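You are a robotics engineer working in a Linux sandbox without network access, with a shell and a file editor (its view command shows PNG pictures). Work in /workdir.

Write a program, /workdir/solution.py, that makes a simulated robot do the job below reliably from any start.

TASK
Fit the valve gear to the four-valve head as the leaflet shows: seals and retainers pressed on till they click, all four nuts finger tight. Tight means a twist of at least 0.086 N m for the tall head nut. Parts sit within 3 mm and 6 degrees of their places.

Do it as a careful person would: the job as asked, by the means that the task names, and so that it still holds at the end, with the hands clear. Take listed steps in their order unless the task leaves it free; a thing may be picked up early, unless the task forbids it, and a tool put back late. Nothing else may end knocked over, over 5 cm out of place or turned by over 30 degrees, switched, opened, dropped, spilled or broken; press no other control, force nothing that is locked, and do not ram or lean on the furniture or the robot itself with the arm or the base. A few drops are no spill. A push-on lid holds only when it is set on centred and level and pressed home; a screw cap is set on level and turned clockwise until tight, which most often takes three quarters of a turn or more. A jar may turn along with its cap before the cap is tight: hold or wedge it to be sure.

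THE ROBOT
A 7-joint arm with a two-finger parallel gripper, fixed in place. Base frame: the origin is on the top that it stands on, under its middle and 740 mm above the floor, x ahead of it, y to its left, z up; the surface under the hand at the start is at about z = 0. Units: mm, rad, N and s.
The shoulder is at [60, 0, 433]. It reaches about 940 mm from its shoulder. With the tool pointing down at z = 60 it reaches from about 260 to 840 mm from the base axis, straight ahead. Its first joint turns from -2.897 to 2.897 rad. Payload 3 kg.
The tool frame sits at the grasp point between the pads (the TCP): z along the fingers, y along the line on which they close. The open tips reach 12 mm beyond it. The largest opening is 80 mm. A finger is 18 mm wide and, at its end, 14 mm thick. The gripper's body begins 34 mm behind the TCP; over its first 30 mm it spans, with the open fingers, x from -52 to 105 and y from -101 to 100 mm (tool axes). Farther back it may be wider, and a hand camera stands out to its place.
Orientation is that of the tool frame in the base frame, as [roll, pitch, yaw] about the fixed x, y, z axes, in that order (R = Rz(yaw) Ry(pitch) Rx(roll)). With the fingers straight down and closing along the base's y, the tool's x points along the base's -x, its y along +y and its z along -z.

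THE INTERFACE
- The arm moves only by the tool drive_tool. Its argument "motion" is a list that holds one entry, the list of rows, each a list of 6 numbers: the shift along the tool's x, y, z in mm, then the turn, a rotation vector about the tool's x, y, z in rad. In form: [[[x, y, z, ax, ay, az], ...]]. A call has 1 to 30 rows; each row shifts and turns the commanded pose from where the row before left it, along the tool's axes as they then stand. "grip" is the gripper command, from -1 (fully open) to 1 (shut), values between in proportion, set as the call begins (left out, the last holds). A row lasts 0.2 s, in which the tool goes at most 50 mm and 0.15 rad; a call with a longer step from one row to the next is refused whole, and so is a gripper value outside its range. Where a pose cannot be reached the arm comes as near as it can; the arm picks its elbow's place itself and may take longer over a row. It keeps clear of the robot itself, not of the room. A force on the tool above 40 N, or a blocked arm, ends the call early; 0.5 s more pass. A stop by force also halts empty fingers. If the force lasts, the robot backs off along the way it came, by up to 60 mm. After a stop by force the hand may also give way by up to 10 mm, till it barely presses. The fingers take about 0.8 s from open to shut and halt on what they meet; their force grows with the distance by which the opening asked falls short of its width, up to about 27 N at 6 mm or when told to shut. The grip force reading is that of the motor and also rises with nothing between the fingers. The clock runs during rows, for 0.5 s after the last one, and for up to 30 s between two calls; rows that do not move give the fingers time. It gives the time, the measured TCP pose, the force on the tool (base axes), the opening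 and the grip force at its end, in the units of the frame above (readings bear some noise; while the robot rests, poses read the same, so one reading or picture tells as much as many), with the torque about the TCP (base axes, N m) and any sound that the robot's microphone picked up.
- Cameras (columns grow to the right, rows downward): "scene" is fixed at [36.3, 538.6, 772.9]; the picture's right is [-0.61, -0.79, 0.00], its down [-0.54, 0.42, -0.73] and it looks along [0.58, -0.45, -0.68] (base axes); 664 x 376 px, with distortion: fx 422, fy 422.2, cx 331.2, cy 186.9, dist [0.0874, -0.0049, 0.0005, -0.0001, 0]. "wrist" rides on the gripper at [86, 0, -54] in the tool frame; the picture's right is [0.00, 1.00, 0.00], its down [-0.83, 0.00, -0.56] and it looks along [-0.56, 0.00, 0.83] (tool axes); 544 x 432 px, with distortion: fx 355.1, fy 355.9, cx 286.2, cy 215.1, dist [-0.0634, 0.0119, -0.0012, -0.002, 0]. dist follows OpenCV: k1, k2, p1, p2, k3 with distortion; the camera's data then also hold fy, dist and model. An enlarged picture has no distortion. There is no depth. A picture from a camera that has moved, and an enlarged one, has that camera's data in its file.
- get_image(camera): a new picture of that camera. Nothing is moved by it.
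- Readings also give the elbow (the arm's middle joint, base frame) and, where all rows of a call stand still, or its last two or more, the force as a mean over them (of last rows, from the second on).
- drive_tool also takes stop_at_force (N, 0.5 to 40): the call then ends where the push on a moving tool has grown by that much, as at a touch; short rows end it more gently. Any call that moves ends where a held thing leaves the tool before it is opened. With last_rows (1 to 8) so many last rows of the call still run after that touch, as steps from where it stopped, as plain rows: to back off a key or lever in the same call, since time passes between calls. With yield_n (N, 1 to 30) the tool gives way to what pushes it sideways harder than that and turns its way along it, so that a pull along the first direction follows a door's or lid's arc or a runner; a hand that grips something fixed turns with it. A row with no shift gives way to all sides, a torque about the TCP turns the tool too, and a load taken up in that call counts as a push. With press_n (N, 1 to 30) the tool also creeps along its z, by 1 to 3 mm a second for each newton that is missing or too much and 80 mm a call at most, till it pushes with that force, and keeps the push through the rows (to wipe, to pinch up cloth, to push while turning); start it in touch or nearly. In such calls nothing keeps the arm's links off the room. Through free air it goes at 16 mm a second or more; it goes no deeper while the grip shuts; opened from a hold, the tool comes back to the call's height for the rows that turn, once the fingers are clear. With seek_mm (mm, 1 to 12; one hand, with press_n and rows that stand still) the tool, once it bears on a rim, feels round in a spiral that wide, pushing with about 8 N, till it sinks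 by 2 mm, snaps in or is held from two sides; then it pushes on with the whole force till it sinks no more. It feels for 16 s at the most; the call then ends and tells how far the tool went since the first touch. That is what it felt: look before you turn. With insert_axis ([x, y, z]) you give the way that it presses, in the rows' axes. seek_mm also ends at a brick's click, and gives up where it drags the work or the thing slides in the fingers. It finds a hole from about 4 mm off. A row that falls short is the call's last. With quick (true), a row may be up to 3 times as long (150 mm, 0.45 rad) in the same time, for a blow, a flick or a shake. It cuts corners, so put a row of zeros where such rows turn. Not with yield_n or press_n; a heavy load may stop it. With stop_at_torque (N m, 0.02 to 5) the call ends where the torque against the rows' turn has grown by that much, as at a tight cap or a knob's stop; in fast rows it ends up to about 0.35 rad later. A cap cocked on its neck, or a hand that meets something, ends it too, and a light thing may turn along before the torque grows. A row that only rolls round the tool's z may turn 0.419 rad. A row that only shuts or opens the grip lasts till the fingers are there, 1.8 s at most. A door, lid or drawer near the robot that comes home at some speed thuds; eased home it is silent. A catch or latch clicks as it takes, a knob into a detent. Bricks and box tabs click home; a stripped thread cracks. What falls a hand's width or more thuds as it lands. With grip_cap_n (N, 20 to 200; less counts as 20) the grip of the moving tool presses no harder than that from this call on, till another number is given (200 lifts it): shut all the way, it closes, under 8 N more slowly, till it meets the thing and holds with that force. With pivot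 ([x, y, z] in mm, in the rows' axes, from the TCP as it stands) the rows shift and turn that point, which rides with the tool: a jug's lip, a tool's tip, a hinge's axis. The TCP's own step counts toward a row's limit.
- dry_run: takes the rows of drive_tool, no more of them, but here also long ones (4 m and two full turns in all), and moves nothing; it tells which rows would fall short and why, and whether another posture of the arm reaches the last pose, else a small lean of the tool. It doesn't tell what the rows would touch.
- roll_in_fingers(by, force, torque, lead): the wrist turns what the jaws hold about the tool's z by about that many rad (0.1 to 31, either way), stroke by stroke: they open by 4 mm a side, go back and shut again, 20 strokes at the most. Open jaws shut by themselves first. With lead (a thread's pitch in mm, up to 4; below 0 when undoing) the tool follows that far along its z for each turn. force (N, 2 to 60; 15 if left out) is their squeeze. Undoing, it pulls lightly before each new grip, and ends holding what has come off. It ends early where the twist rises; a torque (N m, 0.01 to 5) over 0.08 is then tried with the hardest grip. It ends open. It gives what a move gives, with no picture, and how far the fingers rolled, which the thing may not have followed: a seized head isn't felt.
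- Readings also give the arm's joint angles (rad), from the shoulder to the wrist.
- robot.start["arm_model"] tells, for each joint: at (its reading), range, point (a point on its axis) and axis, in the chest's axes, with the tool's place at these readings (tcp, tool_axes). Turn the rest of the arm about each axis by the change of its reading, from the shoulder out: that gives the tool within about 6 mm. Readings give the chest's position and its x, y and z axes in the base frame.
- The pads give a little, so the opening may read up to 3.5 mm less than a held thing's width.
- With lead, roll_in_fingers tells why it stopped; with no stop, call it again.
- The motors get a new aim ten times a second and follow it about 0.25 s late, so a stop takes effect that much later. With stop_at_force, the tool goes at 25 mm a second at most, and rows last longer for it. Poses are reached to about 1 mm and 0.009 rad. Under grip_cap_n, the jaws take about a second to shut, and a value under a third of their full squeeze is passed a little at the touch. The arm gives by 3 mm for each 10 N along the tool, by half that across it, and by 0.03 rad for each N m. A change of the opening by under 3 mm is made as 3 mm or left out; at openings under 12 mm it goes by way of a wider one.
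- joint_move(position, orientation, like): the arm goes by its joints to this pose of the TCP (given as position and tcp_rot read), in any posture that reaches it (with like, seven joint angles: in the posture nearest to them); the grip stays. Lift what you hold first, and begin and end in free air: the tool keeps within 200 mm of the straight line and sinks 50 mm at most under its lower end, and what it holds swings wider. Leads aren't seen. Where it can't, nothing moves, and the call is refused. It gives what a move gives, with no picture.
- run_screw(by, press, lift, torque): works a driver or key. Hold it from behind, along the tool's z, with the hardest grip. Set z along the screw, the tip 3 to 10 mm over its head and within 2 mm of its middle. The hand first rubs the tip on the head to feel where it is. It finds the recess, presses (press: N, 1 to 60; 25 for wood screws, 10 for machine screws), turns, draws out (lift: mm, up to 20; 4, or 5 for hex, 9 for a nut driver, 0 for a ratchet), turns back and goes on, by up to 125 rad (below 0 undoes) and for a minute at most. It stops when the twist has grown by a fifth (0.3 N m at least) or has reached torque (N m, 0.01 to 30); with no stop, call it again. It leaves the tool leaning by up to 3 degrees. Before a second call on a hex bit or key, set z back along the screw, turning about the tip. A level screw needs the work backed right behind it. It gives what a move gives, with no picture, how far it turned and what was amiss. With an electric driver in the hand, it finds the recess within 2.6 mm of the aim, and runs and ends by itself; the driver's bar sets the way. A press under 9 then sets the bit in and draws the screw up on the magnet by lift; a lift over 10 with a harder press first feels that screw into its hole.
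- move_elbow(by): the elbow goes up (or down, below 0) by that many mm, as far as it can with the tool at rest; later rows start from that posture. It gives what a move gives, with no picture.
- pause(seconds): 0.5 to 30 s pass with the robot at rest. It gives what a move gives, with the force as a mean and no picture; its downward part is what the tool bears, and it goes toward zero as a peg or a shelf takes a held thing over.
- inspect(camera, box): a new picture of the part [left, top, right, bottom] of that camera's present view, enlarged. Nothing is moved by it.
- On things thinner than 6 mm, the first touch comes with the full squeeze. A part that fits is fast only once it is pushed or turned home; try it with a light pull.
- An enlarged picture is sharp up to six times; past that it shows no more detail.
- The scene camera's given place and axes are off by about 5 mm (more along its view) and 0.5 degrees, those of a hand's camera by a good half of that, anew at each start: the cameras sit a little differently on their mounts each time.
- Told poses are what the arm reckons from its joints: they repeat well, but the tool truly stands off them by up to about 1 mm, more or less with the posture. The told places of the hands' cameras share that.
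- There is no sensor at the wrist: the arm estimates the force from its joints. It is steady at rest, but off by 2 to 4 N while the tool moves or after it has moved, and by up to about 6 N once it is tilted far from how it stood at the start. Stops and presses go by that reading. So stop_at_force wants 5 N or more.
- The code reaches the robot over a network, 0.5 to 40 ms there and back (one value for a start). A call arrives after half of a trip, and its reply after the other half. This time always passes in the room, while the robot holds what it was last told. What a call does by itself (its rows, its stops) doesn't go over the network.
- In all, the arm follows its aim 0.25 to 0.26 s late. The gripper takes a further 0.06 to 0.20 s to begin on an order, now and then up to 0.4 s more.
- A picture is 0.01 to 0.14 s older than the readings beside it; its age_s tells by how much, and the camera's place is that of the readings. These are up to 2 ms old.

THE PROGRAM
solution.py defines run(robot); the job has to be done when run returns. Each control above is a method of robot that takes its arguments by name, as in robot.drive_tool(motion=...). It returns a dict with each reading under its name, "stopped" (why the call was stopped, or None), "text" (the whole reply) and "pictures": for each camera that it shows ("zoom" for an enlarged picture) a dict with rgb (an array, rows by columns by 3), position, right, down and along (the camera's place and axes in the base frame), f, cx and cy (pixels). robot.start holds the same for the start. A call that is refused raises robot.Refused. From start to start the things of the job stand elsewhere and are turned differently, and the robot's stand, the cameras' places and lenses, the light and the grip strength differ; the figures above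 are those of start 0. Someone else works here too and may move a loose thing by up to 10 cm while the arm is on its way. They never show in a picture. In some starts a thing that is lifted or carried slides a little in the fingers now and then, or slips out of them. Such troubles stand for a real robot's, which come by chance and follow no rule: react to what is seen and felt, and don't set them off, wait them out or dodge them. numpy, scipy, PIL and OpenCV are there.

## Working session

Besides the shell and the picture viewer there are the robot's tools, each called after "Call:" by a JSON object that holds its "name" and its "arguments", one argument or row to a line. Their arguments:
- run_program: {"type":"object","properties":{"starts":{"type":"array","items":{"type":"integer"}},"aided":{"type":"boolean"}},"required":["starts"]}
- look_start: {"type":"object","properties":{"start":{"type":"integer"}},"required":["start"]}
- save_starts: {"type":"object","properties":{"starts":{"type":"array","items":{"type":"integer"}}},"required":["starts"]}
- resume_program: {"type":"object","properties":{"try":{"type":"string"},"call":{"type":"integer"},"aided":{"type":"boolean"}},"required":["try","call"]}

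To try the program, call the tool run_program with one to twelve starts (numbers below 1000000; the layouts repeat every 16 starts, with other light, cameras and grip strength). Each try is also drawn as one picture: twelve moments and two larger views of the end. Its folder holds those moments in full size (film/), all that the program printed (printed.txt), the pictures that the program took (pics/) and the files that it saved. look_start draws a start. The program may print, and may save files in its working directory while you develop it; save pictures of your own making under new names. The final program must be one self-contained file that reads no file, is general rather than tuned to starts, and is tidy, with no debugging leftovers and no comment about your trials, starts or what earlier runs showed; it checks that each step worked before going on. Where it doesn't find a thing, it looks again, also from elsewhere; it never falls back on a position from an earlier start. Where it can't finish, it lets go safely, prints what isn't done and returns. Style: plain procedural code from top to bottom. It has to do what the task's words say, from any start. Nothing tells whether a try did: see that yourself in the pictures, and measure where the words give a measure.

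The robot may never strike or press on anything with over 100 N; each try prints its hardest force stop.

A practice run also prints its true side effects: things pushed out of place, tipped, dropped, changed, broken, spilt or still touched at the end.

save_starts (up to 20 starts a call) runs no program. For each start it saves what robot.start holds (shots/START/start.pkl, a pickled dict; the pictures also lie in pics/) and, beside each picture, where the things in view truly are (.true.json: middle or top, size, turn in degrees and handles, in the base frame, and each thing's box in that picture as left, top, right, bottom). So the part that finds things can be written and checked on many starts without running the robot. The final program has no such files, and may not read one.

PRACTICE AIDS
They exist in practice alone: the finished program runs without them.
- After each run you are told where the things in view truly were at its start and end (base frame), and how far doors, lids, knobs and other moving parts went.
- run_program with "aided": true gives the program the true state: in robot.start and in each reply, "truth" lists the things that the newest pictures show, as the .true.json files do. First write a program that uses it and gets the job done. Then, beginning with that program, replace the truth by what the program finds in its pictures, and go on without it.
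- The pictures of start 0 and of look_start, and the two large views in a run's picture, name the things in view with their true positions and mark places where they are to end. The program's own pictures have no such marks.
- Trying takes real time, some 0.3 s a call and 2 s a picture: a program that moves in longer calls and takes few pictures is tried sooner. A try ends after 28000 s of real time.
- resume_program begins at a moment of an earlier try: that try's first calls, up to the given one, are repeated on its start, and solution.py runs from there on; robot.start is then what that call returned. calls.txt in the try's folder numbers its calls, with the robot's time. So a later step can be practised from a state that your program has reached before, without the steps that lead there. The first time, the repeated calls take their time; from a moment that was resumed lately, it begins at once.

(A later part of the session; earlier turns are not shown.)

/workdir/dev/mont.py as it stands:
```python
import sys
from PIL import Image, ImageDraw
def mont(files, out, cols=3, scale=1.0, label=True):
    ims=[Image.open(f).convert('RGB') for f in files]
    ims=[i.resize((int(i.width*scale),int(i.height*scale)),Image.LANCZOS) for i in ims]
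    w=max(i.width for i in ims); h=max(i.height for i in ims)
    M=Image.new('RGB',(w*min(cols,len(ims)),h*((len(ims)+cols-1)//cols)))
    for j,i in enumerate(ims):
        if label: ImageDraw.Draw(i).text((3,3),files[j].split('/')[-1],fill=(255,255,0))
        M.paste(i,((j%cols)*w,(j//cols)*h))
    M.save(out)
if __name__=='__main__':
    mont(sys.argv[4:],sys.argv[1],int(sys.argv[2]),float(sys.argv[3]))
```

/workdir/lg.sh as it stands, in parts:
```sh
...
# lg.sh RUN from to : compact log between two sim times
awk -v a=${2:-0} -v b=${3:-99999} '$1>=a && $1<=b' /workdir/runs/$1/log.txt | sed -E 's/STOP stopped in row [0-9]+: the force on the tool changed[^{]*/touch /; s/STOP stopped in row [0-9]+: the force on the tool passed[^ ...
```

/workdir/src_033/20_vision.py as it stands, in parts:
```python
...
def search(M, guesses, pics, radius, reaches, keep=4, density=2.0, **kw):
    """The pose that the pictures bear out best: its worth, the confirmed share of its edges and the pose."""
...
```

View /tmp/m.png

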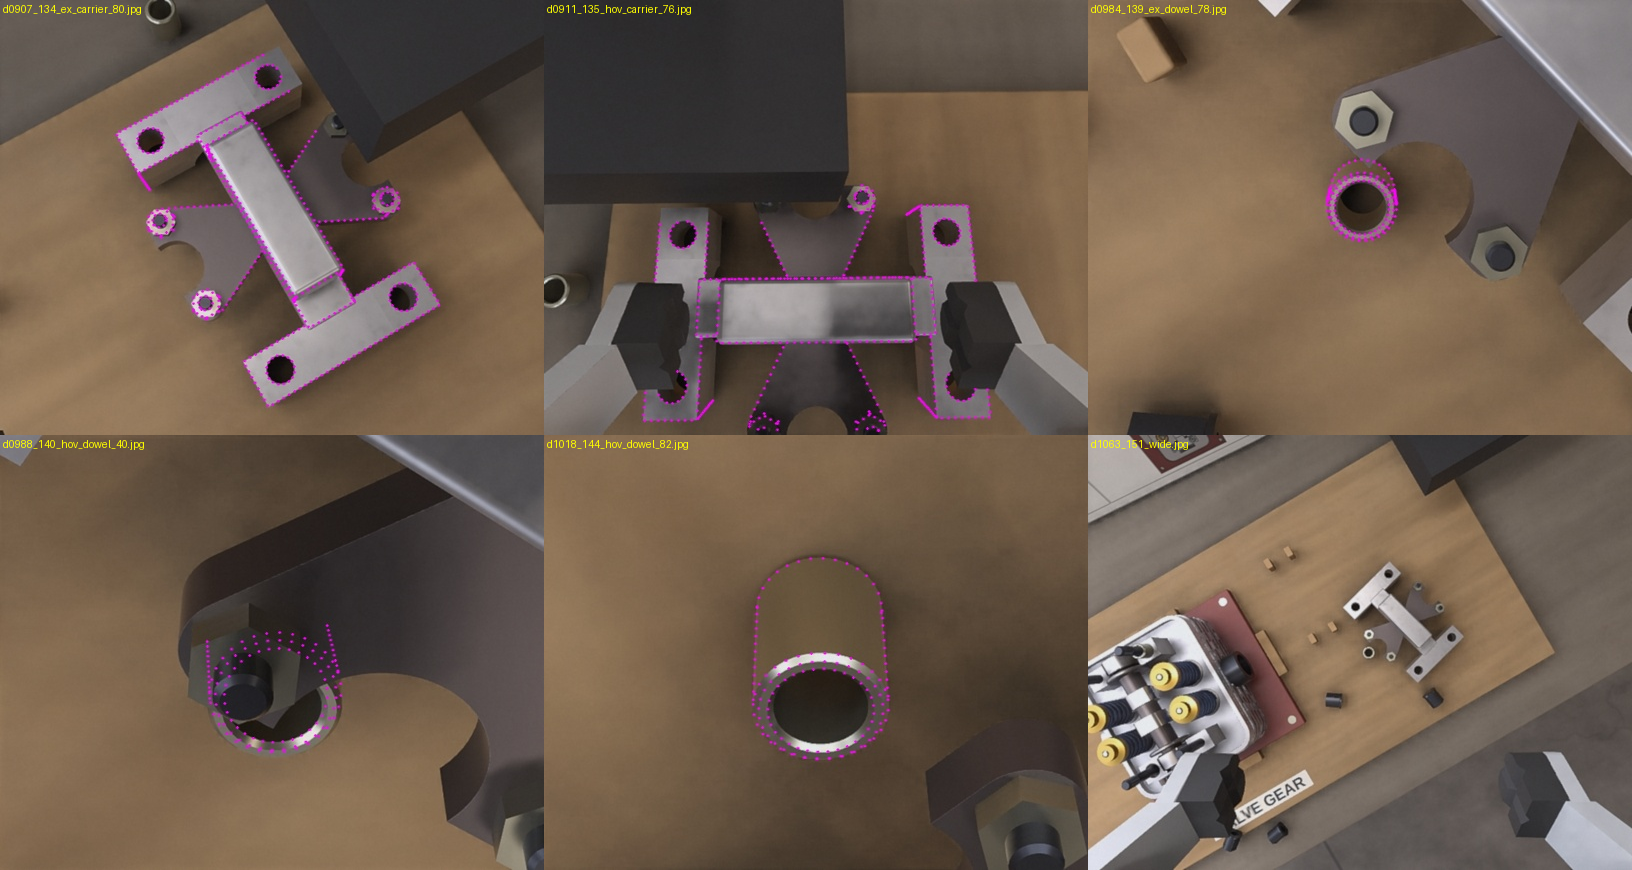

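```bash
cd /workdir && sed -i 's/\r//' lg.sh; cat lg.sh; for s in 28 22 30 23 17; do echo "== $s"; grep -B6 -A3 "passed its limit" runs/033_start$s/log.txt | sed -E 's/ +/ /g; s/\(the readings are from after the stop\).*//; s/STOP stopped in row ([0-9]+): the force on the tool changed.*/touch/' | cut -c1-170; done
```

```text
#!/bin/bash
# lg.sh RUN from to : compact log between two sim times
awk -v a=${2:-0} -v b=${3:-99999} '$1>=a && $1<=b' /workdir/runs/$1/log.txt | sed -E 's/STOP stopped in row [0-9]+: the force on the tool changed[^{]*/touch /; s/STOP stopped in row [0-9]+: the force on the tool passed[^{]*/40N /; s/ +/ /g; s/the twist at the wrist rose to the torque asked for/TIGHT/' | cut -c1-${4:-170}
== 28
 462.5 gap 8.4 of 13
 463.9 inhand 0.74 [ 0.2 0.14 -0.02] [-0.13 -0.49 0.04]
 469.5 head 0.65 [-0.07 -0.2 0.07]
 469.5 inhand 0.69 [ 0.08 0.01 -0.07] [-0.07 -0.6 0.1 ]
 476.1 ! p [ 496.5 -176.3 111.2] F [-0.9 0.1 -1.5] gap 8.8 touch
 478.6 lower 19.4 F 1.8 miss [ 0.69 -0.4 ]
 480.9 ! p [ 495.3 -175.2 103.5] F [-2.1 3. -4.2] gap 4.9 STOP stopped in row 5: the force on the tool passed its limit at 85 N 
 480.9 SLIP since 19.9 at [-32.14 -15.1 94.45]
 482.4 lower 11.7 F 5.6 miss [-0.51 0.7 ]
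 491.1 lower -7.0 F 1.4 miss [ 0.12 -0.39]
--
 575.7 hover 0.83 [-0.43 -0.37 0. ] 0
 581.8 miss [ 0.13 -0.06 0.5 -0.09 0.11 0.07]
 582.7 gap 8.4 of 13
 584.0 inhand 0.73 [-0.28 0.15 -0.31] [ 0.07 -1.02 0.08]
 589.6 head 0.65 [ 0.28 -0.13 0.14]
 589.6 inhand 0.7 [ 0.03 0.01 -0.04] [ 0.14 -1.22 0.09]
 592.9 ! p [ 494.6 -175.5 103.3] F [ 0.4 1.7 -3.7] gap 4.9 STOP stopped in row 11: the force on the tool passed its limit at 52 N 
 592.9 SLIP since 12.9 at [-32.17 -14.86 95. ]
 595.6 lower 12.3 F 4.1 miss [-0.69 0.49]
 604.1 lower -6.6 F 1.0 miss [ 0.64 -0.1 ]
--
 643.1 gap 8.8 of 10
 643.1 ! p [ 489.3 -194. 90. ] F [-0.8 1.5 -1.3] gap 8.8 touch
 645.5 TAKE FAILED
 651.3 examine seal 52 0.73 [ 487.66 -196.31 73.15] [ 0.33 0.32 -0. ] 90
 651.3 plan 18.3 width 9 tool z [ 0.15 0.09 -0.98] G [-6. -0. 12.] set 0
 662.2 hover 0.84 [-0.99 -0.19 -0. ] 90
 662.2 ! p [ 489.9 -194.4 121.5] F [ 0.2 0.9 -0.5] gap 16.8 STOP stopped in row 1: the force on the tool passed its limit at 72 N 
 665.6 ! p [ 490.3 -194.8 121.6] F [0.2 0.8 0.6] gap 17.1 touch
 666.7 miss [ 6.13 0.33 -35.08 0.29 0.3 -0.13]
 666.7 TAKE FAILED
--
 670.0 plan 20.51 width 10 tool z [ 0.32 0.12 -0.94] G [ 6. 0.18 14. ] set -14
 685.0 hover 0.22 [0.35 0.11 0. ] 90
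 685.0 AIM FAILED
 694.4 examine seal 54 0.75 [ 488.08 -196.61 73.15] [ 1.1 -0.18 -0. ] 90
 694.4 plan 20.78 width 10 tool z [ 0.26 0.22 -0.94] G [ 9. 0.31 12. ] set -14
 706.5 hover 0.77 [-1.22 -0.22 -0. ] 90
 706.5 ! p [ 491.4 -195.4 119.6] F [-0.9 -1.6 2. ] gap 18.5 STOP stopped in row 1: the force on the tool passed its limit at 82 N 
 710.6 ! p [ 491.4 -195.9 119.2] F [-0.3 -0.8 1.5] gap 18.5 touch
 711.7 miss [-10.45 -1.86 -29.94 -0.16 -0.41 0.04]
 711.7 TAKE FAILED
== 22
2023.5 seen 0.91 [ 0.01 0.08 0.56 -0.02 0. 35.32]
2027.3 cpu 427
2027.3 ===== nut [-23. 44. 120.]
2033.1 examine nut 42 0.78 [ 261.23 -117.68 6.5 ] [-0.17 -0.35 0. ] 90
2033.1 plan 8.97 width 14.5 tool z [-0.3 -0.4 -0.87] G [-0. -0. 9.] set 29
2039.9 hover 0.8 [0.1 0.54 0. ] 90
2043.8 ! p [ 263.5 -113.2 15. ] F [-0.3 2.4 -0.7] gap 22.4 STOP stopped in row 7: the force on the tool passed its limit at 40 N 
2045.9 miss [ 0.39 0.64 -0.59 -0.29 0.2 0.13]
2047.0 gap 13.7 of 14.5
2048.3 place [225.9 26.09 19.48 -95.49 73.49 119.53]
2053.8 ! p [318.1 18. 27.4] F [-1. 0.3 0.5] gap 15.7 STOP stopped in row 1: the force on the tool passed its limit at 40 N 
2058.8 examine nut 63 0.88 [318.43 13.55 18.5 ] [ 0.21 -0.12 -0.59] 90
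2058.8 plan 6.18 width 14.5 tool z [-0. 0.5 -0.87] G [-0. 0. 9.] set 50
2070.8 hover 0.83 [-0.26 -0.36 -0. ] 90
== 30
 893.8 press 7 -0.1 F 23.0
 895.8 cpu 182
 895.8 ===== carrier [ 0. 0. 89.]
 901.0 examine carrier 429 0.8 [208.47 111.74 6.83] [-0.24 0.68 0.15] 8
 901.0 plan 5.54 width 55.4 tool z [-0.65 0.03 -0.76] G [-21.85 0. 33.05] set 40
 904.8 hover 0.77 [ 0.09 -0.05 0.01] 8
 907.1 ! p [212.9 107.4 46.2] F [ 0.3 -0.1 1.3] gap 63.8 STOP stopped in row 7: the force on the tool passed its limit at 40 N 
 909.2 miss [ 0.74 0.68 0.24 -0.18 0.17 0.04]
 910.7 gap 55.8 of 55.4
 912.0 place [-194.66 24.97 11.35 0. -0. 119.81]
== 23
 318.3 hover 0.87 [ 0.5 -0.23 -0. ] 0
 326.5 miss [ 0.25 -0.26 -0.3 0.02 0.06 0.03]
 328.2 gap 8.3 of 13
 329.5 inhand 0.74 [ 0.05 0.14 -0.1 ] [ 0.03 -0.08 -0.11]
 333.5 head 0.74 [-0.17 0.04 -0.11]
 333.5 inhand 0.73 [ 0.04 0. -0.04] [-0. -0.14 -0.11]
 335.7 ! p [ 224.9 -474.7 121. ] F [0.1 1.4 0.4] gap 8.3 STOP stopped in row 6: the force on the tool passed its limit at 40 N 
 337.3 lower 29.0 F 1.5 miss [ 0. -0.61]
 339.6 ! p [ 225. -473.3 97.4] F [-1.1 1. -0.2] gap 4.9 STOP stopped in row 8: the held thing left the tool; the commanded pose is now the measured one 
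 339.6 SLIP since 13.8 at [-32.22 -15.08 88.09]
== 17
 854.0 ! p [305.6 338.6 38.5] F [-0.9 -1.4 0.6] gap 21.3 touch
 855.9 miss [ 0.17 0.4 -6.3 -0.09 0.17 -0.2 ]
 855.9 TAKE FAILED
 862.5 examine retainer 77 0.83 [304.67 338.38 18. ] [-0.75 0.17 -0. ] 0
 862.5 plan 9.1 width 13 tool z [-0. -0. -1.] G [ 0. 0. 14.2] direct
 869.2 hover 0.83 [0.51 0.2 0. ] 0
 873.2 ! p [304.7 339.1 38.6] F [-1.3 -1.9 -0.3] gap 21.3 STOP stopped in row 7: the force on the tool passed its limit at 40 N 
 875.0 miss [ 0.14 0.69 -6.4 -0.09 -0.11 0.1 ]
 875.0 TAKE FAILED
 875.9 SEEK retainer [305.17 338.58 18. ] 1 1
```

```bash
cd /workdir && ./lg.sh 033_start28 180 1000 150 | grep -v "spot\|cpu\|inhand\| head " | head -190 | awk '{printf "%s\n", $0}' | sed -n '1,190p' | cut -c1-130 | awk '/===== seal/{n++} n>=2' | head -150
```

```text
 387.3 ===== seal [-33. 15. 82.2]
 390.7 examine seal 93 0.86 [ 512.03 -384.05 18. ] [-0.96 0.36 0. ] 0
 390.7 plan 0.0 width 13 tool z [ 0. 0. -1.] G [-0. -0. 8.5] direct
 400.1 hover 0.82 [-0.29 0.29 0. ] 0
 410.0 miss [-0.13 -0.1 0.1 0.02 0.11 -0.17]
 411.6 gap 8.4 of 13
 420.6 ! p [ 474.5 -196.4 112.8] F [-2. 0.8 -0.3] gap 11.9 touch 
 422.9 lower 20.9 F 2.2 miss [0.02 0.68]
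 425.2 ! p [ 474.5 -196.3 111.5] F [-1.9 1.2 -0.9] gap 11.9 touch 
 426.5 lower 19.6 F 2.4 miss [0.02 0.78]
 430.8 lower -1.2 F 6.4 miss [0.12 0.98]
 434.9 ! p [ 474.2 -197.7 102.6] F [-1. 1.5 1.1] gap 7.7 touch 
 436.1 lower 1.7 F 2.1 miss [ 0.34 -0.15]
 438.4 ! p [ 474.6 -198. 101.8] F [-1.8 2.3 -1. ] gap 8.0 touch {'heard': 'snap'}
 439.5 lower 0.9 F 3.1 miss [ 0.74 -0.45]
 440.6 press 7 0.5 F 21.1
 442.3 ===== seal [-33. -15. 82.2]
 445.2 examine seal 95 0.87 [ 558.76 -403.57 18. ] [-0.91 0.77 0. ] 0
 445.2 plan 0.0 width 13 tool z [ 0. 0. -1.] G [-0. -0. 8.5] direct
 451.9 hover 0.82 [-0.51 -0.6 0. ] 0
 461.4 miss [-0.31 0.17 0. 0.21 0.06 0.16]
 462.5 gap 8.4 of 13
 476.1 ! p [ 496.5 -176.3 111.2] F [-0.9 0.1 -1.5] gap 8.8 touch 
 478.6 lower 19.4 F 1.8 miss [ 0.69 -0.4 ]
 480.9 ! p [ 495.3 -175.2 103.5] F [-2.1 3. -4.2] gap 4.9 40N 
 480.9 SLIP since 19.9 at [-32.14 -15.1 94.45]
 482.4 lower 11.7 F 5.6 miss [-0.51 0.7 ]
 491.1 lower -7.0 F 1.4 miss [ 0.12 -0.39]
 499.1 lower -7.3 F 1.4 miss [ 0.26 -0.22]
 500.8 INSERT FAILED
 500.8 SEEK seal [ 495.54 -175.98 82.85] 1 1
 507.0 examine seal 49 0.63 [ 503.62 -164.79 73.15] [ 0.22 -0.45 -0. ] 90
 507.0 plan 16.45 width 10 tool z [ 0.06 0.16 -0.98] G [ 3. -0.05 14. ] set 0
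 517.2 hover 0.7 [-0.66 0.03 -0. ] 90
 523.8 miss [-0.33 0.13 -0.09 -0.11 -0.08 -0.11]
 524.7 gap 11.5 of 10
 526.0 place [-209.72 85.41 17.85 116.32 -16.68 -113.82]
 531.1 ! p [ 552.1 -369.1 32.5] F [-0.4 0.3 -0.6] gap 11.5 touch 
 536.7 examine seal 52 0.69 [ 550.17 -371.74 18.5 ] [ 0.39 -0.22 0.08] 90
 536.7 plan 6.1 width 13.0 tool z [-0.29 0.3 -0.91] G [ 0. -0. 9.] set 50
 544.7 hover 0.83 [-0.29 -0.95 -0. ] 90
 549.5 miss [ 0.08 0.03 -0.42 0.22 0.19 -0.28]
 550.4 gap 8.4 of 13.0
 551.7 place [-149.8 -64.63 19.74 -4.28 16.1 89.66]
 566.5 examine seal 87 0.83 [ 615.59 -222.94 18. ] [ 2.01 0.7 -2.68] 0
 566.5 plan 0.0 width 13 tool z [-0. 0. -1.] G [-0. -0. 8.5] direct
 575.7 hover 0.83 [-0.43 -0.37 0. ] 0
 581.8 miss [ 0.13 -0.06 0.5 -0.09 0.11 0.07]
 582.7 gap 8.4 of 13
 592.9 ! p [ 494.6 -175.5 103.3] F [ 0.4 1.7 -3.7] gap 4.9 40N 
 592.9 SLIP since 12.9 at [-32.17 -14.86 95. ]
 595.6 lower 12.3 F 4.1 miss [-0.69 0.49]
 604.1 lower -6.6 F 1.0 miss [ 0.64 -0.1 ]
 611.8 lower -7.2 F 2.4 miss [ 0.08 -0.23]
 613.5 INSERT FAILED
 613.5 SEEK seal [ 495.32 -175.77 82.85] 1 1
 622.4 examine seal 54 0.74 [ 488.06 -196.77 73.15] [ 0.55 -1.03 0. ] 90
 622.4 plan 18.37 width 10 tool z [ 0. 0. -1.] G [ 3. 0.07 11. ] set 0
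 632.0 hover 0.85 [-0.72 0.15 0. ] 90
 642.1 miss [ 0.24 -0.15 -0.47 0.11 -0.08 0.1 ]
 643.1 gap 8.8 of 10
 643.1 ! p [ 489.3 -194. 90. ] F [-0.8 1.5 -1.3] gap 8.8 touch 
 645.5 TAKE FAILED
 651.3 examine seal 52 0.73 [ 487.66 -196.31 73.15] [ 0.33 0.32 -0. ] 90
 651.3 plan 18.3 width 9 tool z [ 0.15 0.09 -0.98] G [-6. -0. 12.] set 0
 662.2 hover 0.84 [-0.99 -0.19 -0. ] 90
 662.2 ! p [ 489.9 -194.4 121.5] F [ 0.2 0.9 -0.5] gap 16.8 40N 
 665.6 ! p [ 490.3 -194.8 121.6] F [0.2 0.8 0.6] gap 17.1 touch 
 666.7 miss [ 6.13 0.33 -35.08 0.29 0.3 -0.13]
 666.7 TAKE FAILED
 670.0 examine seal 58 0.78 [ 486.98 -196.43 73.15] [0.32 0.07 0. ] 90
 670.0 plan 20.51 width 10 tool z [ 0.32 0.12 -0.94] G [ 6. 0.18 14. ] set -14
 685.0 hover 0.22 [0.35 0.11 0. ] 90
 685.0 AIM FAILED
 694.4 examine seal 54 0.75 [ 488.08 -196.61 73.15] [ 1.1 -0.18 -0. ] 90
 694.4 plan 20.78 width 10 tool z [ 0.26 0.22 -0.94] G [ 9. 0.31 12. ] set -14
 706.5 hover 0.77 [-1.22 -0.22 -0. ] 90
 706.5 ! p [ 491.4 -195.4 119.6] F [-0.9 -1.6 2. ] gap 18.5 40N 
 710.6 ! p [ 491.4 -195.9 119.2] F [-0.3 -0.8 1.5] gap 18.5 touch 
 711.7 miss [-10.45 -1.86 -29.94 -0.16 -0.41 0.04]
 711.7 TAKE FAILED
 719.1 examine seal 48 0.71 [ 488.11 -196.21 73.15] [1.25 0.62 0. ] 90
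 719.1 plan 20.74 width 10 tool z [-0.11 0.13 -0.98] G [ 9. 0.83 14. ] set 10
 729.0 hover 0.78 [-0.31 -0.37 0. ] 90
 735.5 miss [ 0.1 0.2 -0.2 -0.04 -0.06 -0.14]
 736.6 gap 8.0 of 10
 738.0 place [-150.05 -4.45 17.83 111.24 -57.38 -125.08]
 754.4 examine seal 49 0.69 [ 572.72 -266.55 18.5 ] [ 1.79 -0.85 0.41] 90
 754.4 plan 5.52 width 13.0 tool z [-0.35 0.61 -0.71] G [-2. 0. 9.] set -32
 760.2 hover 0.76 [-0.17 -0.55 0. ] 90
 770.9 miss [ 0.46 0.07 -0.84 -0.29 -0.08 0.07]
 771.8 gap 8.8 of 13.0
 773.1 place [-209.85 85.68 18.65 9.32 9.27 -29.76]
 791.4 examine seal 85 0.82 [ 548.86 -373.04 18. ] [-0.52 -1.2 -2.46] 0
 791.4 plan 0.0 width 13 tool z [-0. 0. -1.] G [-0. -0. 8.5] direct
 794.9 hover 0.83 [-0.08 -0.1 0. ] 0
 803.9 miss [-0.15 -0.06 -0.1 -0.09 0.11 -0.27]
 805.0 gap 8.8 of 13
 813.6 ! p [ 495.6 -175.2 112.7] F [0.2 0.8 0. ] gap 11.5 touch 
 815.7 lower 21.2 F 0.8 miss [0.13 0.57]
 818.1 ! p [ 495.4 -175.2 109.1] F [-0.5 1.2 0.8] gap 11.9 touch 
 819.5 lower 17.6 F 1.5 miss [-0.07 0.57]
 821.9 ! p [ 495.4 -175.2 109. ] F [-0.3 0. 0.2] gap 11.9 touch 
 823.2 lower 17.5 F 0.4 miss [-0.07 0.57]
 825.1 place [-150.03 -65.16 17.35 -0. -0. 130.13]
 835.5 examine seal 85 0.81 [ 611.41 -224.39 18. ] [-1.39 -1.03 1.53] 0
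 835.5 plan 0.0 width 13 tool z [ 0. -0. -1.] G [-0. -0. 8.5] direct
 845.1 hover 0.83 [-0.99 0.09 0. ] 0
 852.6 miss [-0.06 -0.09 0.6 -0.03 0. -0.15]
 854.3 gap 8.4 of 13
 865.9 lower -1.5 F 1.6 miss [-0.17 0.25]
 869.7 ! p [ 495.5 -176.8 102.9] F [-1.2 2. 0.2] gap 7.0 touch 
 871.0 lower 2.0 F 2.3 miss [ 0.51 -0.36]
 873.3 ! p [ 495.6 -176.7 103. ] F [-0.8 1.5 -0.5] gap 7.0 touch 
 874.5 lower 2.1 F 1.8 miss [ 0.61 -0.26]
 876.8 ! p [ 495.6 -176.7 102.8] F [-1.9 2.4 4.4] gap 7.0 touch 
 878.0 lower 1.9 F 5.4 miss [ 0.61 -0.26]
 878.0 ! p [ 495.3 -176.5 101.6] F [-5.5 4.1 21.3] gap 7.0 {'heard': 'snap'}
 879.1 press 7 0.7 F 22.4
 880.8 ===== spring [33. 15. 83.3]
 883.7 examine spring 61 0.91 [626.55 -70.24 11.5 ] [-1.32 0.67 -0. ] 90
 883.7 plan 4.76 width 23.0 tool z [-0.55 -0.54 -0.64] G [-0. -0. 5.] set -32
 887.4 hover 0.92 [ 0.55 0.42 -0. ] 90
 891.1 miss [-0.04 0.32 -0.34 -0.24 0.19 -0.07]
 892.0 gap 22.0 of 23.0
 893.4 place [-194.57 -95.94 28.35 -159.1 69.45 7.61]
 900.1 ! p [ 665.3 -236.9 36.1] F [ 0.6 -3.5 0. ] gap 22.0 touch 
 910.0 examine spring 47 0.98 [ 665.4 -236.03 29. ] [-1.31 -1.56 -2.56] 0
 910.0 plan 0.0 width 23 tool z [ 0. 0. -1.] G [ 0. -0. 15.] direct
 913.1 hover 0.89 [ 0.57 -0.47 0. ] 0
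 922.5 miss [ 0.35 -0.02 0.5 0.09 -0.11 0.03]
```

```bash
cd /workdir && for r in runs/03[13]_start*; do echo -n "${r#runs/}: "; awk '/===== seal/{f=1} /===== spring/{f=0} f' $r/log.txt | python3 -c "
import sys,re
out=[];new=False
for l in sys.stdin:
    if ' head ' in l: new=True
    m=re.search(r'lower (\S+) F (\S+) miss \[ *(\S+) +(\S+) *\]',l)
    if m and new: out.append('%s(%s,%s)'%(m[1],m[3][:4],m[4][:4])); new=False
    if 'SLIP' in l: out.append('SLIP')
    if 'INSERT F' in l: out.append('FAIL')
print(' '.join(out))"; done; grep -h "bench" runs/033_start*/log.txt | cut -c1-200; grep -l "bench" runs/033_start*/log.txt | tr '\n' ' '
```

```text
031_start0: -0.6(-0.0,0.42) 0.4(0.39,-0.2) 0.1(0.22,-0.6) 29.5(0.12,0.6)
031_start10: -2.5(-0.5,-0.) 0.4(0.39,0.22) 0.8(0.37,0.09) 0.4(-0.1,-0.3)
031_start11: 32.8(-0.0,-0.8) 32.3(-0.2,0.46) 1.1(0.07,0.25) 32.4(-0.2,0.34) 32.0(0.07,0.09)
031_start13: 32.0(-0.3,0.3) 32.4(0.19,0.85) 31.4(-0.1,0.73) 31.6(-0.3,0.26)
031_start15: -1.4(-0.2,0.53) 0.1(0.18,0.37) 0.6(0.33,0.29) -2.1(-0.0,0.32)
031_start2: -1.0(-0.3,0.37) 24.3(-0.2,1.43) -2.4(-0.3,0.34) -2.7(-0.3,0.02) 0.8(-0.3,0.04)
031_start3: -1.9(-0.4,0.38) 0.2(-0.3,-0.2) 23.0(-0.7,0.62) 0.2(-0.1,0.11) -2.4(-0.4,0.18)
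031_start4: 33.4(0.34,0.23) 0.7(-0.1,-0.3) 33.3(0.35,-0.0) 30.8(0.77,-0.2)
031_start5: 30.6(0.36,-0.0) 30.2(0.03,0.45) 0.5(0.58,-0.2) 0.5(1.01,0.37)
031_start7: 30.9(-0.2,0.04) 25.2(0.76,-0.0) 0.3(0.04,-0.1) -0.1(0.32,0.2)
031_start8: 23.4(0.32,1.22) -1.9(-0.2,0.2) 0.4(-0.0,-0.0) -1.2(-0.0,0.17)
031_start9: -0.1(0.1,-0.2) 0.3(0.22,0.22) -0.1(0.18,-0.2) 31.1(0.74,0.12)
033_start16: 0.4(0.76,-0.1) 31.2(0.59,-0.0) 0.3(0.33,0.) 30.7(0.2,-0.1)
033_start17: -1.8(0.09,0.37) 0.3(-0.1,0.26) -2.3(-0.3,0.16) 0.6(0.29,0.33)
033_start18: 31.4(0.23,-0.1) 31.5(-0.4,0.18) 24.1(-0.1,0.69) 0.5(0.58,0.36)
033_start20: -0.2(0.14,-0.5) 0.0(0.36,-0.6) 0.1(-0.1,0.07) 29.4(0.32,-0.5)
033_start21: 0.4(0.26,0.33) 19.7(0.73,0.23) SLIP -8.0(-0.0,0.14) FAIL -2.3(-0.1,-0.1) -2.5(-0.4,0.46) SLIP 0.6(-0.1,0.2)
033_start22: 31.7(0.33,0.24) 26.7(0.51,1.21) 32.2(0.48,0.47) 28.5(0.88,0.55) 31.9(0.22,-0.4) 31.6(0.14,-0.0)
033_start23: 0.0(0.38,0.01) 31.1(0.66,-0.0) 14.7(-0.2,0.82) 29.0(0.,-0.6) SLIP -7.4(0.45,0.27) FAIL 29.7(0.41,0.28)
033_start26: 1.0(0.29,-0.1) 0.6(0.48,0.3) 31.4(0.54,-0.1) 0.7(0.64,-0.3)
033_start27: -2.4(-0.4,0.24) -2.7(0.16,0.62) -2.2(-0.4,0.35) 19.2(0.05,0.51)
033_start28: SLIP 13.8(-1.1,-0.0) -7.7(0.21,-0.1) FAIL -2.7(-0.1,0.4) 20.7(-0.2,1.16) SLIP 8.0(-0.7,0.76) 31.4(0.35,-0.5) 20.9(0.02,0.68) 19.4(0.69,-0.4) SLIP -7.3(0.26,-0.2) FAIL SLIP 12.3(-0.6,0.49) -7.2(0.08,-0.2) FAIL 21.2(0.13,0.57) -1.5(-0.1,0.25)
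033_start30: 31.1(-0.0,0.28) 31.3(0.02,0.23) 31.3(-0.0,0.08) 0.4(0.15,-0.0)
033_start35: 31.9(-0.0,0.35) 31.6(-0.2,0.25) 32.0(-0.4,0.06) 32.1(0.22,0.32)
   6.5 bench True [539.28   9.83   0.95  -0.06   0.01 179.98] [-3.16  0.93 -1.78 -0.16  0.04  0.25]
   6.3 bench True [ 440.55  310.58    1.14    0.06    0.09 -179.87] [-0.82  1.79 -6.34 -0.23  0.26 -0.21]
   5.8 bench True [540.45 208.86   0.77  -0.07  -0.04 179.91] [1.39 2.66 0.91 0.31 0.07 0.21]
   8.0 bench True [ 259.56 -439.17    0.58   -0.03    0.03   89.84] [3.11 2.85 4.21 0.18 0.26 0.31]
   3.1 bench True [ 487.97  210.16    0.71   -0.03    0.04 -179.91] [ 3.41 -0.06 -6.87  0.14 -0.12  0.15]
   6.4 bench True [ 495.23 -127.25    1.06   -0.05    0.03  135.02] [-0.6  -0.38  4.88 -0.33 -0.09  0.  ]
   4.5 bench True [ 210.86 -440.42    0.46   -0.05    0.05   90.06] [ 0.26 -1.48  0.71  0.04  0.09 -0.06]
   8.5 bench True [544.31 177.09   0.84  -0.03   0.02  45.06] [ 0.61  2.03 -0.35 -0.18  0.02  0.16]
   5.8 bench True [ 459.53 -232.78    0.78   -0.04    0.02  135.  ] [ 1.08  1.75 -1.29 -0.22  0.04  0.03]
   7.5 bench True [ 461.23 -163.27    1.14   -0.08    0.04  134.95] [-0.79  0.81 -5.53 -0.17  0.15  0.17]
   4.6 bench True [ 439.33  210.53    0.5     0.05    0.06 -179.84] [ 2.26  0.84 -0.91  0.48  0.01  0.5 ]
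   6.3 bench True [ 440.76  260.1     0.63    0.09   -0.05 -179.99] [-0.63 -0.47 -1.43 -0.   -0.21  0.23]
runs/033_start16/log.txt runs/033_start17/log.txt runs/033_start18/log.txt runs/033_start20/log.txt runs/033_start21/log.txt runs/033_start22/log.txt runs/033_start23/log.txt runs/033_start26/log.txt runs/033_start27/log.txt runs/033_start28/log.txt runs/033_start30/log.txt runs/033_start35/log.txt 
```

```bash
cd /workdir && python3 dev/mont.py /tmp/m.png 4 0.75 $(ls runs/033_start28/d{0416,0417,0418,0469,0589,0809,0810,0811}*.jpg 2>/dev/null); ls runs/033_start28/d0{41,46,58,80,81}*.jpg | tr '\n' ' '
```

```text
runs/033_start28/d0412_082_in_seal_73.jpg runs/033_start28/d0418_083_head_64.jpg runs/033_start28/d0418_084_in_seal_68.jpg runs/033_start28/d0463_087_in_seal_73.jpg runs/033_start28/d0469_088_head_65.jpg runs/033_start28/d0469_089_in_seal_68.jpg runs/033_start28/d0584_099_in_seal_72.jpg runs/033_start28/d0589_100_head_64.jpg runs/033_start28/d0589_101_in_seal_70.jpg runs/033_start28/d0806_119_in_seal_74.jpg runs/033_start28/d0812_120_head_64.jpg runs/033_start28/d0812_121_in_seal_69.jpg 
```

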